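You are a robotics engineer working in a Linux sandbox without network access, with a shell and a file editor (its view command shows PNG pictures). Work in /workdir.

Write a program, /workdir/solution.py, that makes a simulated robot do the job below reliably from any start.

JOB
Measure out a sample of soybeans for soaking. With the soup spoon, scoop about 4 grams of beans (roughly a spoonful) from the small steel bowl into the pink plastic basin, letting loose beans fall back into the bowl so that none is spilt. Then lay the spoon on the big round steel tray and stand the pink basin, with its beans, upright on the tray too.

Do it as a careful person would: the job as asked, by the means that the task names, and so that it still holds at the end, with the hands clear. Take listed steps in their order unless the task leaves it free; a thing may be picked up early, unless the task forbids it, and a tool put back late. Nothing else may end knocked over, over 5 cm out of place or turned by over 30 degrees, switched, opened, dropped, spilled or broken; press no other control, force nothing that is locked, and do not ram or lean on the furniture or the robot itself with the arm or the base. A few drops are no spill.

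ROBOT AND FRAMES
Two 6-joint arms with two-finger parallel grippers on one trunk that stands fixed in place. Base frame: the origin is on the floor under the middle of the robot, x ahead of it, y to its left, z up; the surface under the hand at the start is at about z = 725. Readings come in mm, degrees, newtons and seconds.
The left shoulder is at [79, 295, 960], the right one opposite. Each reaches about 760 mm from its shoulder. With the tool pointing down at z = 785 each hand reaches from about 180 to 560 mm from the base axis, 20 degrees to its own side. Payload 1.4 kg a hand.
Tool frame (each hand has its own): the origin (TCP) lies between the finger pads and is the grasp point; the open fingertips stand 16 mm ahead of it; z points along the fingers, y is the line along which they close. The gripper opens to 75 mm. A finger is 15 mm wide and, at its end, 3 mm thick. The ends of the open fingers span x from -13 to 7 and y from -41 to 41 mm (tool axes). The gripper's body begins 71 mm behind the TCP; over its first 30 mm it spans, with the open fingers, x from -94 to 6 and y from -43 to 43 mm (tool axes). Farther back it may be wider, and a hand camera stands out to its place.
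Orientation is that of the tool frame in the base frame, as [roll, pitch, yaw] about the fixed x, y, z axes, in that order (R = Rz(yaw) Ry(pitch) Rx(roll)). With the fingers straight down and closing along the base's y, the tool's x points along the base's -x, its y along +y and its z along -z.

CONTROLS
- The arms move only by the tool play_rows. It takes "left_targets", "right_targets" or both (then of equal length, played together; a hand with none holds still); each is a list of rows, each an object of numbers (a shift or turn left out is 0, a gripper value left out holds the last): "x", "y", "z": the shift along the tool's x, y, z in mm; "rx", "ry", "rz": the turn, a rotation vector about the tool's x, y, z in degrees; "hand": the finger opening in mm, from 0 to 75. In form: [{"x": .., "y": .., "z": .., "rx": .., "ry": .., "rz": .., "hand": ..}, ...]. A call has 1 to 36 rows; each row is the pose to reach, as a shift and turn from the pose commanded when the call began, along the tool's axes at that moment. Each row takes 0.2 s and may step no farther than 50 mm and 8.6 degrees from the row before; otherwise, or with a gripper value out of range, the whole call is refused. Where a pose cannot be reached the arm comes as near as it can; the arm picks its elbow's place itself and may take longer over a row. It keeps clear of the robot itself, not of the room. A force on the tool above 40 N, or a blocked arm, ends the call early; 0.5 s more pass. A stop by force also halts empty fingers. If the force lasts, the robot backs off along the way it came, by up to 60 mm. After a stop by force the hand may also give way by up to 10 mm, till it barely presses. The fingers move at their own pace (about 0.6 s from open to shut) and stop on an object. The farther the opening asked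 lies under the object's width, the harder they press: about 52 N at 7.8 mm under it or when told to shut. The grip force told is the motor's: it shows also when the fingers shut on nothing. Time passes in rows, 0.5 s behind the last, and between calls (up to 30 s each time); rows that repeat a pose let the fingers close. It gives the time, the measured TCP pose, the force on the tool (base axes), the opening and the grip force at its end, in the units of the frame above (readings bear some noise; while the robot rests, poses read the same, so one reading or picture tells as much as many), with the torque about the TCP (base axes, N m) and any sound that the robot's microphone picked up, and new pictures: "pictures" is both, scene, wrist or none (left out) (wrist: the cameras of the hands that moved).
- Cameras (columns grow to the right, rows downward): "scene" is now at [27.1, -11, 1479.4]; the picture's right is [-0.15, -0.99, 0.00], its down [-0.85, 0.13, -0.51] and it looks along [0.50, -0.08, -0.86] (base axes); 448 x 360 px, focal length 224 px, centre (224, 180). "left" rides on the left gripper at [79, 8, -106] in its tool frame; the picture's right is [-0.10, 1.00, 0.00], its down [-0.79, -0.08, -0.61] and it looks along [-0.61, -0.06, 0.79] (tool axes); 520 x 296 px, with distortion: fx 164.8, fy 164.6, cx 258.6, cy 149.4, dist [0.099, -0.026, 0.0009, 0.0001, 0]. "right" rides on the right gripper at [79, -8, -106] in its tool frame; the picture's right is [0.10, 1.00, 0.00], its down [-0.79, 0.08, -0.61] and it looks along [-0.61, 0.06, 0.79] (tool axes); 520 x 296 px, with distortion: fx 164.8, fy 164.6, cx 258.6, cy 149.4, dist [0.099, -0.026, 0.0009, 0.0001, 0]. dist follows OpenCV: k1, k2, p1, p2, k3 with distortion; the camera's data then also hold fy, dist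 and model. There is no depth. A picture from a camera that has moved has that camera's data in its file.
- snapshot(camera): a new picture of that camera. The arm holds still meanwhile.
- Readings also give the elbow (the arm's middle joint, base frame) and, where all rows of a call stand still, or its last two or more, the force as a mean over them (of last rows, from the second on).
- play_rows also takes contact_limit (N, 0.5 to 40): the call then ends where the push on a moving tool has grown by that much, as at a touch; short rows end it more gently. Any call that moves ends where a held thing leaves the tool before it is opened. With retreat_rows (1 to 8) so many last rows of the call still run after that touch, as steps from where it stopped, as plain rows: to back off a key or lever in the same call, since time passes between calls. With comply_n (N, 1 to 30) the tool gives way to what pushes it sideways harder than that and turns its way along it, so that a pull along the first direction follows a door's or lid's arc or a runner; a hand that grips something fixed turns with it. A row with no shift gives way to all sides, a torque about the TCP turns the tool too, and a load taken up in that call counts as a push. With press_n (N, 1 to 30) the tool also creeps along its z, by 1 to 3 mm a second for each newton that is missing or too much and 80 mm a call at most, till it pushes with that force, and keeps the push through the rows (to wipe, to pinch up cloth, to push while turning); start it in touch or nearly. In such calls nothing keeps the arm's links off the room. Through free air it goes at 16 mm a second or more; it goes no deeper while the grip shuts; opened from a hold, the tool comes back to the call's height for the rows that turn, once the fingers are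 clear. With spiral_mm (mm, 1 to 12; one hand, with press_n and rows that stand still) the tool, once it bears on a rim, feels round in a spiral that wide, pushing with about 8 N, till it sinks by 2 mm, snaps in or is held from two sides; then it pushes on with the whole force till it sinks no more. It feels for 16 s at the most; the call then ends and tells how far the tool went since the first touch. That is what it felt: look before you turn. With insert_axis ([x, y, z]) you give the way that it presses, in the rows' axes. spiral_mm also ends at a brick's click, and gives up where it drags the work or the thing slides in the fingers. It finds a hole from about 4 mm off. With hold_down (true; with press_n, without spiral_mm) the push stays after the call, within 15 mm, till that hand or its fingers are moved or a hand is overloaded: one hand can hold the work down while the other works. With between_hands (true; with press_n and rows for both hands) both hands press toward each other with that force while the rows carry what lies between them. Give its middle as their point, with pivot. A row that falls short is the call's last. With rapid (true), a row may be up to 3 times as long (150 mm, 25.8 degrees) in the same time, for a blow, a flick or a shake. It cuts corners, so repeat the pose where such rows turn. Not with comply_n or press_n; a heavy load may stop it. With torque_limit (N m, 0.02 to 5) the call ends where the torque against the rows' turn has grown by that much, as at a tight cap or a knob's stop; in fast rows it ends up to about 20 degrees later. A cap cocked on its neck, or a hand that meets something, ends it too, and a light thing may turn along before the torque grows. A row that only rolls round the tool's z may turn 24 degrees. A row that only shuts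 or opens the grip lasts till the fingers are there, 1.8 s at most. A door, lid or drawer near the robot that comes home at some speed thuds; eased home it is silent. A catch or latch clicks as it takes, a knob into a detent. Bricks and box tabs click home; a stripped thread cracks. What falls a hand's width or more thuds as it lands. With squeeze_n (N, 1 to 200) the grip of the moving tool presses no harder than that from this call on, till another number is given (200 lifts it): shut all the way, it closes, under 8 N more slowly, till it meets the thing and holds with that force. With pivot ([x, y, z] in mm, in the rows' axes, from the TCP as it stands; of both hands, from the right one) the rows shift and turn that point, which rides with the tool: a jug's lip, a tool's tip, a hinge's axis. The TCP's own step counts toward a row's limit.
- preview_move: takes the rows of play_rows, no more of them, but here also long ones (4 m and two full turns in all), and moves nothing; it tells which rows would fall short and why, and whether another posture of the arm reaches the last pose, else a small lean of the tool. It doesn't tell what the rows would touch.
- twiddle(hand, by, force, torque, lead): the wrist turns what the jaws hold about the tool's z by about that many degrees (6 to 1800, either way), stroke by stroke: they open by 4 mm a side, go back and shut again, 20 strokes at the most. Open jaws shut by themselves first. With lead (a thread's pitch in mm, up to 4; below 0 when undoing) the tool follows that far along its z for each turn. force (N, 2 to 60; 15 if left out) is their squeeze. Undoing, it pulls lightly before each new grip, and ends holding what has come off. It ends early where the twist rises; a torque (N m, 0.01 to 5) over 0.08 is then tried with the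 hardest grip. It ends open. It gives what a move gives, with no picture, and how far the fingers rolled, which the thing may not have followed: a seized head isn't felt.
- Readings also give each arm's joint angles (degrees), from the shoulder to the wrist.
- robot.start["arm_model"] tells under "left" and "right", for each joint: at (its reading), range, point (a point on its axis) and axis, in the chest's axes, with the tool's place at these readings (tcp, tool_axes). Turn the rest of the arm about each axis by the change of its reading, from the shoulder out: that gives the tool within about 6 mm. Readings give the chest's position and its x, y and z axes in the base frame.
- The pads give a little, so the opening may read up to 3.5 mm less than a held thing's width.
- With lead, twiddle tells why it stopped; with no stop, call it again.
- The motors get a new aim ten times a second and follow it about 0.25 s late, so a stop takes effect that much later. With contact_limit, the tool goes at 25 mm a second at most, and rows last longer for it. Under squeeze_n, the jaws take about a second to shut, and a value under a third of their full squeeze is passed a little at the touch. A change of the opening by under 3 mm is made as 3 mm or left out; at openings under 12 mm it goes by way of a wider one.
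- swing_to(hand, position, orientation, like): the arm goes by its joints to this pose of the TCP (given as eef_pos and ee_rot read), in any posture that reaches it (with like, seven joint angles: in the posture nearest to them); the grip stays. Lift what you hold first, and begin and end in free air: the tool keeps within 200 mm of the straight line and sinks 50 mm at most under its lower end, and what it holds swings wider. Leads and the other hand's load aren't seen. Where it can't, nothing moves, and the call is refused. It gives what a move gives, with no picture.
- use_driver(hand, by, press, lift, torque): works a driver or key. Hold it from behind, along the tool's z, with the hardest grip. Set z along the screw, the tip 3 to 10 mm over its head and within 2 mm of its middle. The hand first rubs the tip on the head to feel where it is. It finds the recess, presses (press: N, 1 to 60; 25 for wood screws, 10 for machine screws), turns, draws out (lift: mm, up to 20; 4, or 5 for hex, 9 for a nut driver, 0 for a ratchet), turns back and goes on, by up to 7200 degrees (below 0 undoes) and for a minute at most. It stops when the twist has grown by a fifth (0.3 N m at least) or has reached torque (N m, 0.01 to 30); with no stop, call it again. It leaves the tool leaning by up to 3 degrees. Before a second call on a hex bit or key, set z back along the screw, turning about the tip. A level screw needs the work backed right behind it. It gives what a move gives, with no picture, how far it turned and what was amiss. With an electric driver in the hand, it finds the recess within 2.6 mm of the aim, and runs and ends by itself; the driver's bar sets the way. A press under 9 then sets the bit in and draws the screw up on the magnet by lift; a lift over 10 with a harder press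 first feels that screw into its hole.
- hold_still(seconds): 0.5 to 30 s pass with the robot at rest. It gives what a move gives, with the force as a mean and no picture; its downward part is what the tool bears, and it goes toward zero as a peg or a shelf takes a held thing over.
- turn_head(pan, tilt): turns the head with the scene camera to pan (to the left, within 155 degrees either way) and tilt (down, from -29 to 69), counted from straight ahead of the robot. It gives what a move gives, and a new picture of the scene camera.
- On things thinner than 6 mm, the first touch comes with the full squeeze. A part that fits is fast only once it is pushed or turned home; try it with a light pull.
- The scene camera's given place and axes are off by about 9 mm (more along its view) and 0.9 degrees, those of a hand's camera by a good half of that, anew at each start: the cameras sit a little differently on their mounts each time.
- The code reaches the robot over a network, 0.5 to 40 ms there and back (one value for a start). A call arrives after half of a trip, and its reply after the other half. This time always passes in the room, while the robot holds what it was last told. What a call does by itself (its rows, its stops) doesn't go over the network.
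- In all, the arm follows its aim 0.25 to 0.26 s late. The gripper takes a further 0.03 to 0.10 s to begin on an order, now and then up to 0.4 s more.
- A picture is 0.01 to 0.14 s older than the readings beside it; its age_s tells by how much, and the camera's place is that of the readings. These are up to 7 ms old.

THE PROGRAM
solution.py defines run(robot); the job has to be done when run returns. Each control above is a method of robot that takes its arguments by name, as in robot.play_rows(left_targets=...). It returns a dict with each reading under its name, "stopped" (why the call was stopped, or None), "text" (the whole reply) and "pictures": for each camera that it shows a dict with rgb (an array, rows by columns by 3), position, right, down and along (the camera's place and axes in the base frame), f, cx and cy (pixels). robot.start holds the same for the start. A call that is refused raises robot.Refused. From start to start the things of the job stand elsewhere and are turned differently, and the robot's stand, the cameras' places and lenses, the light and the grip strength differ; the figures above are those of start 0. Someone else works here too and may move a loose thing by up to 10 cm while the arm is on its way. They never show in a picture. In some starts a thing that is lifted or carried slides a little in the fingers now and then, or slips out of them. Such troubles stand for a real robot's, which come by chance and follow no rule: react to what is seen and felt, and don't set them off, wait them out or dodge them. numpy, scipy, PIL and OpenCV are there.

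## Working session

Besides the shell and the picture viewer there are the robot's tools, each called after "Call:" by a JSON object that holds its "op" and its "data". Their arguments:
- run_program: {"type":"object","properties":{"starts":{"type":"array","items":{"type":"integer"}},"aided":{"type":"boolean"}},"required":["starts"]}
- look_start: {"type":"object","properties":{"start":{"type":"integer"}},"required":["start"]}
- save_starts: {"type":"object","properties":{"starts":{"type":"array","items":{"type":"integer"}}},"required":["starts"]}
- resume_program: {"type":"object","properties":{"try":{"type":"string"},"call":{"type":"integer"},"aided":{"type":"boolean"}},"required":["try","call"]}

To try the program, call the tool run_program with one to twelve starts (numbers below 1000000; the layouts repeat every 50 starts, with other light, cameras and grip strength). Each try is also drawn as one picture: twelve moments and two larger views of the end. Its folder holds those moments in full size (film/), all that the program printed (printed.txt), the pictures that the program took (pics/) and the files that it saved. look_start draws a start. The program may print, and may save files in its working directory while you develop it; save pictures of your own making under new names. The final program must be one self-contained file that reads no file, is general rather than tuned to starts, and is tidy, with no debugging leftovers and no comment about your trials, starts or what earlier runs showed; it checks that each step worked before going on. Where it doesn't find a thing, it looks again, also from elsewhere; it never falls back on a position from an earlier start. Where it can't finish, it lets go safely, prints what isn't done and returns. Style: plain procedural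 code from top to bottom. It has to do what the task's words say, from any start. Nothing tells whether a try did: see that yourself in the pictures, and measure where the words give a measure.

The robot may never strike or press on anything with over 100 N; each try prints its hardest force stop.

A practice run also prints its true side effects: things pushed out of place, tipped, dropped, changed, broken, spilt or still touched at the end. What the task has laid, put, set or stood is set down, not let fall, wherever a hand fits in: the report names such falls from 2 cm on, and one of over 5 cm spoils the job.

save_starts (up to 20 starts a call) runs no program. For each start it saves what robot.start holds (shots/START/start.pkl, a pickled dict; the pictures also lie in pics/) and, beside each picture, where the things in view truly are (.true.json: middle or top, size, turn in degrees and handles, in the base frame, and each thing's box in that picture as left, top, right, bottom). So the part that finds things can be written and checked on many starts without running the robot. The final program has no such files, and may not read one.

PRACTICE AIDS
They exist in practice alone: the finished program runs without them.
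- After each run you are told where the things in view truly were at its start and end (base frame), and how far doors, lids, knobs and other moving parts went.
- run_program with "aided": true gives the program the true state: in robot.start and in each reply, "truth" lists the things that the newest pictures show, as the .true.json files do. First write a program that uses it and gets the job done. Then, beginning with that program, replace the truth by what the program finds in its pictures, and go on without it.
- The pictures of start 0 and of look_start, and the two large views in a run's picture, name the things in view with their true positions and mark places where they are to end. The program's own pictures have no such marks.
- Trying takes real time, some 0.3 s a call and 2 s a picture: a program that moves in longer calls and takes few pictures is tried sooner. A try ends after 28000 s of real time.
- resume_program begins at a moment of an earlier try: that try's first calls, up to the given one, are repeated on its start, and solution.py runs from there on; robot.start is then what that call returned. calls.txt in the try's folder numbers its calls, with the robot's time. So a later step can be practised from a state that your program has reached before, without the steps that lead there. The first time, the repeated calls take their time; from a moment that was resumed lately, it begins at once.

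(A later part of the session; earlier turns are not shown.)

```bash
cd /workdir && cat src/main.py
```

```text
# ---------------------------------------------------------------- finding the things

def parking_pose():
    return pose([250, 480, 960], downward(215, 10))


def park():
    """Takes both arms out of the head camera's way."""
    swing_arm("right", pose([230, -450, 1000], downward(150)))
    swing_arm("left", parking_pose())
    now.command = now.aim = parking_pose()


def viewing_pose(point, *rotations):
    """A tool pose from which the hand's camera sees the ground about a point, or None.

    It has one of the given rotations if the arm can do that, else the one with the steepest view.
    """
    point = np.array([point[0], point[1], TABLE + 10])
    others = [downward(outward(point) + turn, tilt, lean) for turn in range(70, 291, 20)
              for tilt in (30, 15, 0, -20, -40) for lean in (0, -15, 15, -30, 30)]
    for rotation in list(rotations) + sorted(others, key=lambda rotation: (rotation @ ([10, 0, 135] - CAMERA))[2]):
        for distance in (135, 165):
            tool = pose(point - rotation @ [10, 0, distance], rotation)
            if room([tool], 34) > 25:
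                return tool
    return None


def search_views(near=None):
    """One picture of the table after another: from the head, turned this way and that, then from the hand.

    The hand begins with the ground around the point near.
    """
    tag("survey")
    for head in (None, (15, 58), (-15, 66), (0, 60)):
        travel(parking_pose())
        if head:
            now.robot.turn_head(pan=head[0], tilt=head[1])
        yield look("scene")
    spots = [] if near is None else [near, *(near + ring(80, 0, 5))]
    spots += [now.places["tray"]] if "tray" in now.places else []
    spots += [SHOULDER + distance * toward(heading) for heading in (-50, -20, 10) for distance in (500, 330)]
    for spot in spots:
        tool = viewing_pose(spot)
        if tool is not None:
            travel(tool)
            yield inspect(list(now.places))[0]


def survey():
    """Finds the tray, the bowl and the basin. A place known from nearer by stands unless the thing has moved."""
    missing = ["tray", "bowl", "basin"]
    for view in search_views():
        for name in list(missing):
            centre = find_round(view, name)
            if centre is not None:
                missing.remove(name)
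                if name not in now.places or flat_distance(centre, now.places[name]) > 55:
                    now.places[name] = centre
        if not missing:
            return
    raise Failed("cannot find the " + " and the ".join(missing))


def approach(name, go):
    """Calls go(), which takes the hand to a round thing, till the thing is seen where it was expected."""
    for _ in range(4):
        expected = now.places[name]
        go()
        tag("at " + name)
        view, found = inspect([name])
        if name not in found:
            raise Interrupted(f"the {name} is not seen")
        if flat_distance(now.places[name], expected) < 35:
            return view
    raise Interrupted(f"the {name} does not stay in place")


# ---------------------------------------------------------------- the spoon

def handle_grip(along, side, tilt):
    """The tool's pose on the spoon's handle, with the fingertips down on the ground."""
    rotation = downward(side, tilt)
    return pose([along, 0, -(hand_points(11) @ rotation.T)[:, 2].min()], rotation)


def grasp_room(spoon, grip):
    return room([raised(spoon @ grip, height) for height in (-10, 30, 80)], 34, ["table"])


def scooping_grip():
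    return handle_grip(-25, 0, 30)


def choose_grip(spoon):
    """The scooping grip where there is room for it, else the grip with the most room."""
    if grasp_room(spoon, scooping_grip()) > 12:
        return scooping_grip()
    grips = [handle_grip(along, side, tilt)
             for tilt in (0, 10, -10, 20, -20) for along in (-10, -30) for side in (0, 180)]
    turned = [spoon @ upright([0, 0], turn, 0) for turn in (-4, 4)]
    return max(grips, key=lambda grip: min(30, *(grasp_room(place, grip) for place in turned)))


def sight_spoon(grip=None):
    """Looks for the lying spoon from above its supposed place and tells whether it is seen thereabouts.

    The hand is turned as it will be for the grip, since the arm's readings are off by another amount in each posture.
    """
    for _ in range(4):
        expected = now.spoon[:3, 3]
        tool = viewing_pose(expected, (now.spoon @ (choose_grip(now.spoon) if grip is None else grip))[:3, :3])
        if tool is None:
            break
        tag("hover")
        travel(tool, opening=34)
        now.spoon = spoon_nearby(inspect()[0])
        if now.spoon is None:
            break
        if flat_distance(now.spoon[:3, 3], expected) < 40:
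            return True
    now.spoon = None
    return False


def locate_spoon(grip=None):
    """Sees the lying spoon from above: at its last known place, or else wherever a search shows it."""
    if now.spoon is not None:
        now.last_known = now.spoon[:3, 3]
        if sight_spoon(grip):
            return
    for view in search_views(now.last_known):
        for near in [None] if now.last_known is None else [now.last_known, None]:
            now.spoon = find_spoon(view, near)
            if now.spoon is not None and sight_spoon(grip):
                return
    raise Failed("cannot find the spoon")


def on_open_table(spoon):
    """Whether a spoon at this pose lies before the arm and no nearer to the table's edge than the tray does."""
    points = apply(spoon, skin("spoon"))
    return points[:, 0].min() > now.places["tray"][0] - 150 and points[:, 1].max() < SHOULDER[1] + 150


def plan_slide():
    """How to slide the lying spoon into the open with the shut fingertips, in its dish or else on its handle.

    Gives the least room on the way, the tool's pose in the spoon's frame and the shift.
    """
    points, parts = apply(now.spoon, skin("spoon")), np.linspace(0.2, 1, 5)
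    least = min(clearance(points, ["table"]) - 2, 3)
    goals = []
    for shift in np.concatenate([ring(distance, 0) for distance in (60, 100, 140)]):
        goal = shifted(now.spoon, shift)
        if on_open_table(goal) and clearance([points + part * shift for part in parts], ["table"]) > least:
            goals.append((grasp_room(goal, choose_grip(goal)) - 5, shift))
    hands = []
    for turn, tilt, lean in product(range(60, 301, 15), (0, 20, -20, 40, -40), (0, 15, -15, 30, -30)):
        rotation = downward(outward(now.spoon[:3, 3]) + turn, tilt, lean)
        for point, enough in ((DISH, 25), ([-50, 0, 8], 15)):
            tool = pose(apply(now.spoon, point) - rotation @ FINGERTIP, rotation)
            way = [raised(tool, -8), raised(tool, 20), along_fingers(tool, -45), along_fingers(tool, -80)]
            hands.append((min(room(way, 0, ["table"]), enough) - 0.05 * (abs(tilt) + abs(lean)), tool))
    best_room, best = -1000, (None, None)
    for hand_room, tool in sorted(hands, key=lambda hand: -hand[0])[:30]:
        for goal_room, shift in goals:
            if min(hand_room, goal_room) > best_room:
                way = [shifted(tool, part * shift) for part in parts] + [raised(shifted(tool, shift), 70)]
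                # Fingers that point the way they go may stub on the ground.
                pushing = max(tool[:3, 2] @ toward(bearing(shift)), 0)
                least = min(hand_room, goal_room, room(way, 0, ["table"])) - 20 * pushing
                if least > best_room:
                    best_room, best = least, (np.linalg.inv(now.spoon) @ tool, shift)
    dbg("SLIDE", f"{best_room:.1f}", best[1], None if best[0] is None else apply(best[0], FINGERTIP))
    return best_room, *best


def slide_spoon(touch, shift):
    """Sets the shut fingertips on the lying spoon and slides it over the table."""
    tag("slide")
    tool = now.spoon @ touch
    travel(along_fingers(tool, -80), opening=0)
    spoon = spoon_nearby(inspect()[0])
    if spoon is not None:
        offset = apply(spoon @ touch, FINGERTIP) - apply(tool, FINGERTIP)
        now.spoon, tool = spoon, shifted(tool, offset)
        if np.linalg.norm(offset) > 30 or not reachable([tool]):
            return
    glide([along_fingers(tool, -45)])
    touch_down(tool)
    rise(read_tool()[2, 3] - now.aim[2, 3] - 3)
    move_by(shift, step=10)
    now.spoon, now.misses = shifted(now.spoon, shift), 0
    rise(80)


def draw_out(spoon):
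    """Draws the held spoon sideways from a pose where it lies under the rim of the bowl or the basin."""
    points = apply(spoon, skin("spoon"))
    for name in ("bowl", "basin"):
        centre = now.places[name]
        nearest = points[np.argmin(flat_distance(points, centre))]
        overlap = RADII[name][0] + 8 - flat_distance(nearest, centre)
        if overlap > 0:
            dbg("DRAW", name, overlap)
            move_by(overlap * toward(bearing(nearest - centre)) + [0, 0, 16], step=8)


def pick_spoon():
    """One try at picking the spoon up. It leaves the hand empty if the spoon lies otherwise than thought.

    Where the spoon is hard to get at, the try only slides it to a better place.
    """
    locate_spoon()
    grip = choose_grip(now.spoon)
    if turn_between(now.spoon @ grip, now.aim) > 45 and not sight_spoon(grip):
        return
    dbg("GRIP", grip[:3, 3], bearing(grip[:3, 0]), grasp_room(now.spoon, grip))
    now.misses += 1
    if grasp_room(now.spoon, grip) < 10 or now.misses > 3:
        slide_room, touch, shift = plan_slide()
        if slide_room > np.clip(grasp_room(now.spoon, grip), -3, 5):
            slide_spoon(touch, shift)
            return
    if grasp_room(now.spoon, grip) < 0:
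        raise Interrupted("there is no room to take the spoon")
    tag("near")
    travel(raised(now.spoon @ grip, 80))
    glide([raised(now.spoon @ grip, 24)])
    spoon = confirm_spoon(inspect()[0], 0.42 if now.misses == 1 else 0.35)
    if spoon is None or grasp_room(spoon, grip) < min(grasp_room(now.spoon, grip), 10) - 8:
        rise(70)
        return
    now.spoon = spoon
    tag("grasp")
    touch_down(spoon @ grip)
    if not 7 < set_fingers(0) < 15:
        set_fingers(34)
        rise(90)
        return
    now.held, now.grip, now.spoon, now.misses = "spoon", grip, None, 0
    draw_out(spoon)
    rise(90)
    tag("lifted")
    inspect()


def laying_grip():
    """The grip on the held spoon, less the part of a swing that the ground undoes as the spoon is laid down."""
    tilt = bearing([-now.grip[2, 2], now.grip[0, 2]])
    return swung(now.grip, min(33 - tilt, 0))


def put_spoon(spot):
    """Lays the spoon down at a pose and lets go."""
    tag("lay")
    travel(raised(spot @ laying_grip(), 80))
    touch_down(spot @ laying_grip())
    now.spoon = spot
    let_go(30)
    rise(80)


def turning_spot():
    """A free place among the things where the held spoon can be laid down and then taken with the scooping grip."""
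    here = now.aim @ np.linalg.inv(now.grip)
    spots = [upright((x, y), heading) for x in range(240, 620, 25) for y in range(0, 440, 25)
             for heading in range(0, 360, 15)]
    spots.sort(key=lambda spot: flat_distance(spot[:3, 3], here[:3, 3]) + 0.3 * turn_between(spot, here))
    shape, laying, scooping = skin("spoon"), laying_grip(), scooping_grip()
    for margin in (30, 16):
        for spot in spots:
            if (on_open_table(spot) and clearance(apply(spot, shape), ["table"]) > margin
                    and grasp_room(spot, laying) > margin - 6
                    and all(grasp_room(spot @ upright([0, 0], turn, 0), scooping) > margin for turn in (-12, 12))):
                return spot
    raise Interrupted("there is no free place to turn the spoon")


def take_spoon():
    """Gets the spoon into the scooping grip, laying it down and taking it anew where it cannot be taken so."""
    for _ in range(14):
        if not now.held:
            pick_spoon()
        elif turn_between(now.grip, scooping_grip()) < 18 and -52 < now.grip[0, 3] < -8:
            return
        else:
            put_spoon(turning_spot())
            dbg("SPOT", now.spoon[:3, 3], bearing(now.spoon[:3, 0]))
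    raise Failed("the spoon cannot be taken for scooping")


# ---------------------------------------------------------------- the beans

def spoon_over(centre, turn, lean, ahead, height, pitch):
    """The tool's pose with the spoon's tip ahead of and above centre, its heading turned from straight outward."""
    heading = outward(centre) + turn
    rotation = rz(heading) @ rx(lean) @ ry(pitch)
    return pose(centre + [0, 0, height] + ahead * toward(heading) - rotation @ TIP, rotation) @ now.grip


def scooping_stroke(depth):
    """Tool poses from above the bowl through the beans at a depth and up again, leant as little as the reach allows."""
    stroke = [(35, 85, 15), (-22, 56, 55), (-10, 38 - depth, 55), (16, 36 - depth, 46), (29, 40 - depth, 33),
              (31, 57 - depth, 25), (24, 66, 22)]
    centre = now.places["bowl"]
    for lean in range(0, -45, -5):
        for turn in range(64, 150, 3):
            if all(room([spoon_over(centre + shift * toward(outward(centre)), turn + spare, lean, *step)
                         for step in stroke], 11, ["bowl"]) > 10 for shift, spare in ((10, -3), (10, 3), (-10, -3))):
                dbg("STROKE", turn, lean, depth)
                return [spoon_over(centre, turn, lean, *step) for step in stroke]
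    raise Interrupted("the bowl is out of reach")


def tipping_way(name):
    """The smoothest way from above the bowl or the basin to tip the spoon over its middle, as steeply as the arm can.

    Gives rows of pitch, turn, lean and the six joint angles.
    """
    routes, costs = [[]], np.zeros(1)
    for pitch in range(20, 121, 10):
        ahead = np.interp(pitch, (20, 55), (30, 0))
        height = HEIGHT[name] + np.interp(pitch, (20, 55, 90, 120), (32, -2, -2, 10))
        longer = []
        for turn in range(60, 181, 5):
            for lean in range(0, -45, -10):
                tool = spoon_over(now.places[name], turn, lean, ahead, height, pitch)
                if room([tool], 11) > 9:
                    row = np.array([pitch, turn, lean, *joints_for(tool)])
                    steps = np.array([np.sum((route[-1] - row)[3:] ** 2) if route else 3 * lean ** 2
                                      for route in routes])
                    best = np.argmin(costs + steps)
                    if pitch == 20 or steps[best] < 40 ** 2:
                        longer.append((costs[best] + steps[best] + lean ** 2, routes[best] + [row]))
        if not longer:
            break
        costs, routes = np.array([cost for cost, _ in longer]), [route for _, route in longer]
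    way = np.array(routes[np.argmin(costs)])
    dbg("WAY", name, way[:, :3].astype(int).tolist() if len(way) else None)
    if len(way) < 8:
        raise Interrupted(f"the spoon cannot be tipped over the {name}")
    return way


def carry_to(tool):
    """Moves the spoon gently, without tipping it."""
    glide([tool], step=16, turn=4)
< truncated lines 351-428 >
...a little past upright, and lets it lie over that way."""
    options = []
    for distance, heading, turn in product(range(250, 520, 25), range(-50, 15, 5), range(90, 181, 10)):
        point = upright(SHOULDER + distance * toward(heading), 0)[:3, 3]
        tool = spoon_over(point, turn, 0, 0, 0, 100)
        spoon = upright(point + TIP[0] * toward(heading + turn), heading + turn + 180)
        least = min(room([raised(tool, height) for height in (-20, 90)], 34, ["table"]),
                    clearance(apply(spoon, skin("spoon")), ["table"]), 50)
        if least > 20 and on_open_table(shifted(spoon, [-40, 40, 0])):
            options.append((least - 0.05 * flat_distance(spoon[:3, 3], now.places["bowl"]), tool, spoon))
    if not options:
        raise Failed("the spoon takes up no beans")
    _, tool, spoon = max(options, key=lambda option: option[0])
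    dbg("FLIP", _, tool[:3, 3], spoon[:3, 3], bearing(spoon[:3, 0]))
    tag("flip")
    travel(raised(tool, 70))
    touch_down(tool)
    now.spoon = spoon
    let_go(34)
    rise(90)


def measure_out():
    """Spoons beans into the basin till the count is right. A spoonful that would be too much goes back into the bowl.

    Beans cling to the spoon after a deep scoop, so it takes a few at a time and suits its depth to the last yield.
    A spoon that comes up empty even from the greatest depth has fallen upside down.
    """
    take_spoon()
    travel(counting_pose(-1))
    clinging, depth, in_vain = count_beans(), 0.0, 0
    for attempt in range(24):
        missing = BEANS_WANTED - now.count
        under, over = (1, 1.1) if attempt < 17 else (2, 2.2)
        if missing < under:
            break
        take_spoon()
        scoop(depth)
        load = hold_over("bowl")
        taken = load - clinging
        depth = np.clip(depth + np.clip(min(missing, 3.5) - taken, -4, 3), -12, 15)
        in_vain = in_vain + 1 if depth == 15 and taken <= 0.6 else 0
        if in_vain == 3:
            turn_spoon_over()
            raise Interrupted("the spoon was upside down")
        if taken > 0.6 and load - clinging / 2 < missing + over:
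            hold_over("basin")
            tip("basin")
            clinging = count_beans()
        elif taken > 0.6:
            tip("bowl")
            clinging = hold_over("bowl")
        else:
            now.loaded, clinging = False, min(load, clinging)
    dbg("FINAL", now.count)


# ---------------------------------------------------------------- the tray

def basin_spots(spoon):
    """The best places on the tray for the basin beside a spoon at this pose, and the most room that it has there."""
    tray = now.places["tray"]
    spots = tray + np.concatenate([ring(radius, 0, 18) for radius in (0, 20, 40, 60, 75)])
    off_centre, fingers = flat_distance(spots, tray), spots - 75 * toward(outward(tray))
    gaps = [flat_distance(points[:, None], apply(spoon, skin("spoon"))).min(1) for points in (spots, fingers)]
    rooms = np.minimum.reduce([gaps[0] - BASIN_FLOOR - 10, gaps[1] - 15, 100 - off_centre,
                               135 - flat_distance(fingers, tray), 680 - flat_distance(spots, SHOULDER)])
    best = [k for k in np.argsort(0.05 * off_centre - np.minimum(rooms, 35)) if rooms[k] >= min(rooms.max() - 4, 14)]
    return spots[best], rooms.max()


def spoon_spot():
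    """A pose for the held spoon on the tray, with the most room for the hand, the spoon and the basin."""
    tray, grip, best, best_room = now.places["tray"], laying_grip(), None, -10
    for lean in (0, -10, -20):
        for centre in tray + np.concatenate([ring(radius, 0, 18) for radius in (50, 70, 90)]):
            for turn in range(60, 301, 12):
                spot = pose([*centre[:2], TRAY_FLOOR], rz(outward(centre) + turn) @ rx(lean))
                least = min(25 + 0.6 * lean, grasp_room(spot, grip) + 5)
                if least > best_room:
                    least = min(least, clearance(apply(spot, skin("spoon")), ["table"]), basin_spots(spot)[1])
                if least > best_room:
                    best, best_room = spot, least
    dbg("TRAYSPOT", None if best is None else np.r_[best[:3, 3] - tray, bearing(best[:3, 0])], best_room)
    if best is None:
        raise Interrupted("the tray is out of reach")
    return best


def lay_spoon():
    """Lays the spoon on the tray, unless it is seen to lie there."""
    for _ in range(7):
        if now.held:
            approach("tray", lambda: travel(raised(spoon_spot() @ laying_grip(), 80)))
            put_spoon(spoon_spot())
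        locate_spoon(scooping_grip())
        if flat_distance(apply(now.spoon, skin("spoon")), now.places["tray"]).max() < 165:
            return
        pick_spoon()
    raise Failed("the spoon does not stay on the tray")


def wall_grip(side, tilt):
    """The tool's pose astride the basin's wall where it crosses the basin's x axis."""
    height = HEIGHT["basin"] - 17
    return pose([BASIN_FLOOR - 3 + height * np.tan(np.radians(BASIN_SLOPE)), 0, height],
                downward(90 * side, tilt, side * BASIN_SLOPE))


def sag():
    """How much lower the loaded hand may be than it reads, judged by the height at which its camera saw the basin."""
    return max(now.places["basin"][2] - TABLE, 0) + 7


def basin_route(start, grip, height, margin):
    """Poses of the basin at a height from start to above a free place on the tray, around the bowl; or None."""
    first, near = outward(start[:3, 3]), flat_distance(start[:3, 3], SHOULDER)
    others = ["table", "tray", "basin"]
    for goal in basin_spots(now.spoon)[0]:
        turn, farther = outward(goal) - first, flat_distance(goal, SHOULDER) - near
        end = upright(goal, bearing(start[:3, 0]) + turn) @ grip
        if room([raised(end, -4), along_fingers(end, -45), along_fingers(end, -85)], 34, others) < margin:
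            continue
        for swerve in sorted(range(-260, 261, 20), key=abs):
            route = []
            for part in np.linspace(0, 1, 25):
                distance = near + part * farther + swerve * min(1, 5 * part, 5 - 5 * part)
                route.append(upright(SHOULDER + distance * toward(first + part * turn),
                                     bearing(start[:3, 0]) + part * turn, TABLE + height))
            if (clearance([apply(place, skin("basin")) for place in route[2:]], others) > margin + 10
                    and room([place @ grip for place in route], 20, others) > margin
                    and reachable([raised(place, sag()) @ grip for place in route])):
                return [raised(place, sag()) for place in route]
    return None


def plan_basin():
    """The basin's pose with its x axis toward the place to pinch, and the grip; if it can, with room all the way."""
    centre = now.places["basin"]
    options = [(turn, side, tilt) for turn in range(-90, 91, 15) for side in (1, -1) for tilt in (0, 15, -15)]
    options.sort(key=lambda option: abs(option[0]) + 3 * abs(option[2]))
    for height, margin, count in ((47, 20, 14), (97, 20, 40), (97, 6, len(options)), (None, 6, len(options))):
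        for turn, side, tilt in options[:count]:
            start, grip = upright(centre, outward(centre) + 180 + turn, centre[2]), wall_grip(side, tilt)
            tools = [along_fingers(start @ grip, distance) for distance in (8, -45, -80)]
            if room(tools, 44, ["table", "basin"]) > margin and (not height or basin_route(start, grip, height, 12)):
                dbg("PINCH", turn, side, tilt, margin, height)
                return start, grip
    raise Interrupted("there is no room to take the basin")


def pick_basin():
    """One try at lifting the basin by its wall. It leaves the hand empty if the basin is not where it was thought."""
    approach("basin", lambda: travel(along_fingers(np.matmul(*plan_basin()), -80), opening=44))
    start, grip = plan_basin()
    travel(along_fingers(start @ grip, -80))
    tag("near basin")
    glide([along_fingers(start @ grip, -46)])
    stayed = "basin" in inspect()[1] and flat_distance(now.places["basin"], start[:3, 3]) < 35
    start[:3, 3] = now.places["basin"]
    way = [along_fingers(start @ grip, distance) for distance in (-66, 0)]
    glide([along_fingers(now.aim, -20)])
    if not stayed or room(way, 44, ["table", "basin"]) < 0:
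        return
    tag("pinch")
    glide(way, step=10)
    set_fingers(0)
    now.held, now.grip = "basin", grip
    glide([raised(now.aim, 45)], step=8)
    tag("basin lifted")
    inspect()


def under_basin():
    """An upright pose at the level of the held basin's lowest point, and the tool's pose in it."""
    basin = now.aim @ np.linalg.inv(now.grip)
    place = upright(basin[:3, 3], bearing(basin[:3, 0]), apply(basin, skin("basin"))[:, 2].min())
    return place, np.linalg.inv(place) @ now.aim


def carry_basin():
    """Takes the held basin to above its place on the tray, looking on the way how it hangs in the fingers."""
    ways = ((47, 12), (47, 6), (97, 12), (97, 0))
    for _ in range(3):
        route = next(filter(None, (basin_route(*under_basin(), *way) for way in ways)), None)
        if route:
            break
        # With the fingers leant farther outward the hand reaches farther.
        dbg("LEAN")
        axes = rz(outward(now.aim[:3, 3]))
        glide([pose(now.aim[:3, 3] + [0, 0, 3], axes @ ry(-6) @ axes.T @ now.aim[:3, :3])])
    else:
        put_basin(under_basin()[0][:3, 3])
        return
    dbg("ROUTE", [p[:3, 3].round().tolist() for p in route[::6]])
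    on_tray = route[-1][:3, 3] - now.places["tray"]
    for part in np.array_split(route, 3):
        tag("carry")
        glide([place @ under_basin()[1] for place in part], step=22)
        inspect()
    put_basin(now.places["tray"] + on_tray)


def put_basin(centre):
    """Stands the held basin down at a place under the hand, level if the arm can, and draws the fingers out."""
    place, grip = under_basin()
    spot = upright(centre, bearing(place[:3, 0]), TRAY_FLOOR)
    if room([raised(spot @ now.grip, height) for height in (35, -10)], 20, ["table", "tray"]) > 4:
        grip = now.grip
    tag("stand")
    glide([raised(spot @ grip, sag() + 35)], step=10)
    touch_down(raised(spot @ grip, sag()))
    now.places["basin"] = spot[:3, 3]
    let_go(34)
    glide([along_fingers(now.aim, -50), along_fingers(now.aim, -85)], step=12)


def basin_on_tray():
    return now.held != "basin" and flat_distance(now.places["basin"], now.places["tray"]) < 105


def stand_basin():
    """Carries the basin to the tray and stands it beside the spoon."""
    for _ in range(10):
        if basin_on_tray():
            return
        if now.held:
            carry_basin()
        else:
            pick_basin()
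    raise Failed("the basin does not get onto the tray")


def recount():
    """Sees with the empty hand whether the basin still holds its beans; from so far the count may be off by one."""
    tool = viewing_pose(now.places["basin"])
    if tool is not None:
        tag("recount")
        travel(tool, opening=60)
        view, found = inspect(["basin"])
        count = beans_in_basin(view) if found else None
        dbg("RECOUNT", count, now.count)
        if count is not None and abs(count - now.count) > 1:
            now.count = count


def check_tray():
    """Sees that the spoon and the filled basin are on the tray, puts back what is not and takes the hand away."""
    for _ in range(3):
        if now.held != "basin":
            lay_spoon()
        stand_basin()
        recount()
        survey()
        if basin_on_tray():
            return
    raise Failed("the basin does not stay on the tray")


# ---------------------------------------------------------------- the job

def begin(robot):
    now.robot, now.reading = robot, robot.start
    now.command = now.aim = read_tool()  # the tool's pose as commanded and as wanted
    now.camera_error = np.zeros(3)  # how far the hand's camera sits off its given place, in the tool's frame
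    now.places = {}  # the middle of each round thing's foot
    now.spoon = None  # the spoon's pose where it lies
    now.last_known = None  # the point where the spoon last lay or left the hand
    now.misses = 0  # the number of tries at picking it up where it lies
    now.held = now.grip = None  # the name of what is held and the tool's pose in that thing's frame
    now.loaded = False  # whether there are loose beans in the spoon
    now.count = 0  # the number of beans in the basin


def recover(reason):
    """Gets the hand clear after an interruption, finds out what it still holds and looks for the rest."""
    dbg("RECOVER", reason)
    tag("recover")
    if now.held == "spoon":
        now.last_known = now.aim[:3, 3]
    if not now.held or "left the tool" in reason or (now.held == "spoon" and read_opening() < 7):
        let_go(34)
    if now.held == "basin" and find_grip(look("left")) is None:
        let_go(34)
    if now.held == "spoon" and "not seen in the fingers" in reason:
        now.grip = swung(scooping_grip(), 45)
    if now.held != "basin":
        rise(max(TABLE + 130 - now.aim[2, 3], 30))
        unload()
        if not (now.held and "in the fingers" in reason):
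            survey()


def give_up():
    """Sets down what the hand holds and takes the hand away."""
    for attempt in range(3):
        try:
            if now.held and attempt == 2:
                touch_down(raised(now.aim, TABLE + 45 - now.aim[2, 3]))
                let_go(34)
            elif now.held == "spoon":
                unload()
                put_spoon(turning_spot())
            elif now.held == "basin":
                put_basin(under_basin()[0][:3, 3])
            rise(60)
            return
        except (Interrupted, now.robot.Refused) as reason:
            print(f"While letting go: {reason}.")
    let_go(34)


def run(robot):
    begin(robot)
    steps = [("finding the things", survey), ("measuring out the beans", measure_out),
             ("laying the spoon on the tray", lay_spoon), ("standing the basin on the tray", stand_basin),
             ("checking the tray", check_tray)]
    trouble, interruptions = None, 0
    try:
        calibrate(robot.start["pictures"]["left"])
        park()
        while steps:
            try:
                if trouble:
                    recover(trouble)
                    trouble = None
                steps[0][1]()
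                steps.pop(0)
            except (Interrupted, robot.Refused) as reason:
                trouble, interruptions = str(reason), interruptions + 1
                if interruptions > 20:
                    raise Failed(trouble)
    except (Failed, robot.Refused) as reason:
        give_up()
        print(f"Not done: {', '.join(what for what, _ in steps)} ({reason}).")
        return
    verdict = "Done" if abs(now.count - BEANS_WANTED) < 2.1 else "Not done, the amount is off"
    print(f"{verdict}: the basin holds about {now.count * BEAN_MASS:.1f} g and stands on the tray with the spoon.")
```

Call:
{"op": "run_program", "data": {"starts": [646,605,615,632,629,635,608,641,612,625,637,644], "aided": true}}

```text
start 646: the program ran to its end; ended at 1378 s after 612 calls; force stops 1, the hardest at 40 N; side effects: none; picture: runs/044_start646/film.png
truly, at the start (base frame, mm): soup spoon middle [346.0, 213.0, 731.0], turned 101.0 degrees; steel bowl middle [428.0, 36.0, 755.0], turned 170.0 degrees; plastic basin middle [673.0, 155.0, 751.0], turned -97.0 degrees; round tray middle [460.0, -228.0, 735.0], turned 90.0 degrees
truly, at the end (base frame, mm): soup spoon middle [453.0, -153.0, 735.0], turned 93.0 degrees; steel bowl middle [425.0, 34.0, 755.0], turned 176.0 degrees; plastic basin middle [406.0, -246.0, 755.0], turned -137.0 degrees; round tray middle [460.0, -228.0, 735.0], turned 90.0 degrees; tea cup middle [502.0, -669.0, 781.0], turned 90.0 degrees
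Not done, the amount is off: the basin holds about 2.7 g and stands on the tray with the spoon.

start 605: the program ran to its end; ended at 260 s after 134 calls; force stops 0; side effects: none; picture: runs/044_start605/film.png
truly, at the start (base frame, mm): soup spoon middle [239.0, 139.0, 731.0], turned 37.0 degrees; steel bowl middle [420.0, 100.0, 755.0], turned 90.0 degrees; plastic basin middle [485.0, 246.0, 751.0], turned -91.0 degrees; round tray middle [360.0, -128.0, 735.0], turned 90.0 degrees
truly, at the end (base frame, mm): soup spoon middle [398.0, -90.0, 735.0], turned 103.0 degrees; steel bowl middle [420.0, 100.0, 755.0], turned 90.0 degrees; plastic basin middle [351.0, -200.0, 755.0], turned -136.0 degrees; round tray middle [360.0, -128.0, 735.0], turned 90.0 degrees; tea cup middle [401.0, -569.0, 781.0], turned 90.0 degrees; tea cup middle [408.0, -645.0, 781.0], turned 90.0 degrees; tea cup middle [472.0, -648.0, 781.0], turned 90.0 degrees; tea tray middle [515.0, -500.0, 742.0], turned 87.0 degrees; teapot lid middle [568.0, -616.0, 888.0], turned -120.0 degrees; teapot middle [569.0, -613.0, 818.0], turned -120.0 degrees; garlic clove middle [385.0, -770.0, 732.0], turned 111.0 degrees
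Done: the basin holds about 3.8 g and stands on the tray with the spoon.

start 615: the program ran to its end; ended at 255 s after 140 calls; force stops 0; side effects: none; picture: runs/044_start615/film.png
truly, at the start (base frame, mm): soup spoon middle [350.0, 280.0, 731.0], turned 125.0 degrees; steel bowl middle [520.0, 50.0, 755.0], turned 90.0 degrees; plastic basin middle [693.0, 205.0, 751.0], turned 59.0 degrees; round tray middle [460.0, -178.0, 735.0], turned 90.0 degrees
truly, at the end (base frame, mm): soup spoon middle [492.0, -135.0, 735.0], turned 102.0 degrees; steel bowl middle [520.0, 50.0, 755.0], turned 90.0 degrees; plastic basin middle [406.0, -228.0, 755.0], turned 19.0 degrees; round tray middle [460.0, -178.0, 735.0], turned 90.0 degrees; tea cup middle [502.0, -619.0, 781.0], turned 90.0 degrees; tea cup middle [508.0, -695.0, 781.0], turned 90.0 degrees
Done: the basin holds about 3.8 g and stands on the tray with the spoon.

start 632: the program ran to its end; ended at 247 s after 130 calls; force stops 0; side effects: none; picture: runs/044_start632/film.png
truly, at the start (base frame, mm): soup spoon middle [402.0, 116.0, 731.0], turned -173.0 degrees; steel bowl middle [520.0, 50.0, 755.0], turned 90.0 degrees; plastic basin middle [620.0, 230.0, 751.0], turned -111.0 degrees; round tray middle [460.0, -178.0, 735.0], turned 90.0 degrees
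truly, at the end (base frame, mm): soup spoon middle [503.0, -148.0, 735.0], turned 104.0 degrees; steel bowl middle [520.0, 50.0, 755.0], turned 90.0 degrees; plastic basin middle [425.0, -239.0, 755.0], turned -149.0 degrees; round tray middle [460.0, -177.0, 735.0], turned 90.0 degrees; tea cup middle [502.0, -619.0, 781.0], turned 90.0 degrees; tea cup middle [508.0, -695.0, 781.0], turned 90.0 degrees
Done: the basin holds about 3.8 g and stands on the tray with the spoon.

start 629: the program ran to its end; ended at 241 s after 143 calls; force stops 0; side effects: none; picture: runs/044_start629/film.png
truly, at the start (base frame, mm): soup spoon middle [315.0, 158.0, 731.0], turned 72.0 degrees; steel bowl middle [520.0, 0.0, 755.0], turned 90.0 degrees; plastic basin middle [672.0, 177.0, 751.0], turned -100.0 degrees; round tray middle [460.0, -228.0, 735.0], turned 90.0 degrees
truly, at the end (base frame, mm): soup spoon middle [489.0, -189.0, 735.0], turned 106.0 degrees; steel bowl middle [520.0, 0.0, 755.0], turned 90.0 degrees; plastic basin middle [390.0, -263.0, 755.0], turned -144.0 degrees; round tray middle [459.0, -227.0, 735.0], turned 90.0 degrees; tea cup middle [501.0, -669.0, 781.0], turned 90.0 degrees
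Done: the basin holds about 3.8 g and stands on the tray with the spoon.

start 635: the program ran to its end; ended at 324 s after 162 calls; force stops 0; side effects: none; picture: runs/044_start635/film.png
truly, at the start (base frame, mm): soup spoon middle [360.0, 135.0, 731.0], turned 69.0 degrees; steel bowl middle [520.0, 50.0, 755.0], turned 90.0 degrees; plastic basin middle [662.0, 280.0, 751.0], turned 130.0 degrees; round tray middle [460.0, -178.0, 735.0], turned 90.0 degrees
truly, at the end (base frame, mm): soup spoon middle [388.0, -198.0, 735.0], turned -27.0 degrees; steel bowl middle [520.0, 50.0, 755.0], turned 90.0 degrees; plastic basin middle [512.0, -180.0, 755.0], turned 91.0 degrees; round tray middle [459.0, -177.0, 735.0], turned 90.0 degrees; tea cup middle [502.0, -619.0, 781.0], turned 90.0 degrees; tea cup middle [508.0, -695.0, 781.0], turned 90.0 degrees
Done: the basin holds about 3.8 g and stands on the tray with the spoon.

start 608: the program ran to its end; ended at 283 s after 143 calls; force stops 0; side effects: none; picture: runs/044_start608/film.png
truly, at the start (base frame, mm): soup spoon middle [234.0, 197.0, 731.0], turned 7.0 degrees; steel bowl middle [508.0, 70.0, 755.0], turned -82.0 degrees; plastic basin middle [562.0, 275.0, 751.0], turned 27.0 degrees; round tray middle [360.0, -178.0, 735.0], turned 90.0 degrees
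truly, at the end (base frame, mm): soup spoon middle [402.0, -157.0, 735.0], turned 94.0 degrees; steel bowl middle [508.0, 70.0, 755.0], turned -82.0 degrees; plastic basin middle [345.0, -258.0, 755.0], turned -27.0 degrees; round tray middle [360.0, -178.0, 735.0], turned 90.0 degrees; tea cup middle [401.0, -619.0, 781.0], turned 90.0 degrees; tea cup middle [408.0, -695.0, 781.0], turned 90.0 degrees; tea tray middle [515.0, -550.0, 742.0], turned 87.0 degrees; tea cup middle [472.0, -698.0, 781.0], turned 90.0 degrees; teapot lid middle [568.0, -666.0, 888.0], turned -120.0 degrees; teapot middle [569.0, -663.0, 818.0], turned -120.0 degrees
Done: the basin holds about 4.3 g and stands on the tray with the spoon.

start 641: the program ran to its end; ended at 161 s after 96 calls; force stops 0; side effects: none; picture: runs/044_start641/film.png
truly, at the start (base frame, mm): soup spoon middle [267.0, 366.0, 731.0], turned 44.0 degrees; steel bowl middle [420.0, 50.0, 755.0], turned 90.0 degrees; plastic basin middle [529.0, 267.0, 751.0], turned 10.0 degrees; round tray middle [360.0, -178.0, 735.0], turned 90.0 degrees
truly, at the end (base frame, mm): soup spoon middle [398.0, -141.0, 735.0], turned 100.0 degrees; steel bowl middle [420.0, 50.0, 755.0], turned 90.0 degrees; plastic basin middle [349.0, -239.0, 755.0], turned -36.0 degrees; round tray middle [359.0, -177.0, 735.0], turned 90.0 degrees; tea cup middle [401.0, -619.0, 781.0], turned 90.0 degrees; tea cup middle [408.0, -695.0, 781.0], turned 90.0 degrees; tea tray middle [515.0, -550.0, 742.0], turned 87.0 degrees; tea cup middle [472.0, -698.0, 781.0], turned 90.0 degrees; teapot lid middle [568.0, -666.0, 888.0], turned -120.0 degrees; teapot middle [569.0, -663.0, 818.0], turned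 -120.0 degrees
Done: the basin holds about 3.8 g and stands on the tray with the spoon.

start 612: the program ran to its end; ended at 433 s after 224 calls; force stops 0; side effects: none; picture: runs/044_start612/film.png
truly, at the start (base frame, mm): soup spoon middle [255.0, 290.0, 731.0], turned 118.0 degrees; steel bowl middle [470.0, 100.0, 755.0], turned 90.0 degrees; plastic basin middle [504.0, 378.0, 751.0], turned 64.0 degrees; round tray middle [410.0, -128.0, 735.0], turned 90.0 degrees
truly, at the end (base frame, mm): soup spoon middle [448.0, -97.0, 735.0], turned 103.0 degrees; steel bowl middle [470.0, 100.0, 755.0], turned 90.0 degrees; plastic basin middle [403.0, -203.0, 755.0], turned 7.0 degrees; round tray middle [410.0, -128.0, 735.0], turned 90.0 degrees; tea cup middle [452.0, -569.0, 781.0], turned 90.0 degrees; tea cup middle [458.0, -645.0, 781.0], turned 90.0 degrees; tea cup middle [523.0, -648.0, 781.0], turned 90.0 degrees; tea tray middle [565.0, -500.0, 742.0], turned 87.0 degrees; teapot lid middle [618.0, -616.0, 888.0], turned -120.0 degrees
Done: the basin holds about 3.8 g and stands on the tray with the spoon.

start 625: the program ran to its end; ended at 332 s after 172 calls; force stops 0; side effects: none; picture: runs/044_start625/film.png
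truly, at the start (base frame, mm): soup spoon middle [243.0, 232.0, 731.0], turned 160.0 degrees; steel bowl middle [420.0, 50.0, 755.0], turned 90.0 degrees; plastic basin middle [410.0, 239.0, 751.0], turned 158.0 degrees; round tray middle [360.0, -178.0, 735.0], turned 90.0 degrees
truly, at the end (base frame, mm): soup spoon middle [398.0, -150.0, 735.0], turned 93.0 degrees; steel bowl middle [420.0, 50.0, 755.0], turned 90.0 degrees; plastic basin middle [296.0, -239.0, 755.0], turned 92.0 degrees; round tray middle [360.0, -178.0, 735.0], turned 90.0 degrees; tea cup middle [401.0, -619.0, 781.0], turned 90.0 degrees; tea cup middle [408.0, -695.0, 781.0], turned 90.0 degrees; tea tray middle [515.0, -550.0, 742.0], turned 87.0 degrees; tea cup middle [472.0, -698.0, 781.0], turned 90.0 degrees; teapot lid middle [568.0, -666.0, 888.0], turned -120.0 degrees; teapot middle [569.0, -663.0, 818.0], turned -120.0 degrees
Done: the basin holds about 4.3 g and stands on the tray with the spoon.

start 637: the program ran to its end; ended at 135 s after 76 calls; force stops 0; side effects: none; picture: runs/044_start637/film.png
truly, at the start (base frame, mm): soup spoon middle [369.0, 290.0, 731.0], turned 133.0 degrees; steel bowl middle [470.0, 50.0, 755.0], turned 90.0 degrees; plastic basin middle [627.0, 242.0, 751.0], turned 165.0 degrees; round tray middle [410.0, -178.0, 735.0], turned 90.0 degrees
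truly, at the end (base frame, mm): soup spoon middle [363.0, -207.0, 735.0], turned -31.0 degrees; steel bowl middle [470.0, 50.0, 755.0], turned 90.0 degrees; plastic basin middle [494.0, -184.0, 755.0], turned 130.0 degrees; round tray middle [410.0, -178.0, 735.0], turned 90.0 degrees; tea cup middle [452.0, -619.0, 781.0], turned 90.0 degrees; tea cup middle [458.0, -695.0, 781.0], turned 90.0 degrees; tea tray middle [565.0, -550.0, 742.0], turned 87.0 degrees; tea cup middle [523.0, -698.0, 781.0], turned 90.0 degrees
Done: the basin holds about 3.8 g and stands on the tray with the spoon.

start 644: the program ran to its end; ended at 267 s after 133 calls; force stops 0; side effects: none; picture: runs/044_start644/film.png
truly, at the start (base frame, mm): soup spoon middle [376.0, 235.0, 731.0], turned -25.0 degrees; steel bowl middle [363.0, 29.0, 755.0], turned 91.0 degrees; plastic basin middle [538.0, 168.0, 751.0], turned -77.0 degrees; round tray middle [410.0, -228.0, 735.0], turned 90.0 degrees
truly, at the end (base frame, mm): soup spoon middle [440.0, -193.0, 735.0], turned 100.0 degrees; steel bowl middle [363.0, 29.0, 755.0], turned 91.0 degrees; plastic basin middle [353.0, -278.0, 755.0], turned -116.0 degrees; round tray middle [410.0, -227.0, 735.0], turned 90.0 degrees; tea cup middle [451.0, -669.0, 781.0], turned 90.0 degrees; tea tray middle [565.0, -600.0, 742.0], turned 87.0 degrees
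Done: the basin holds about 3.8 g and stands on the tray with the spoon.
```

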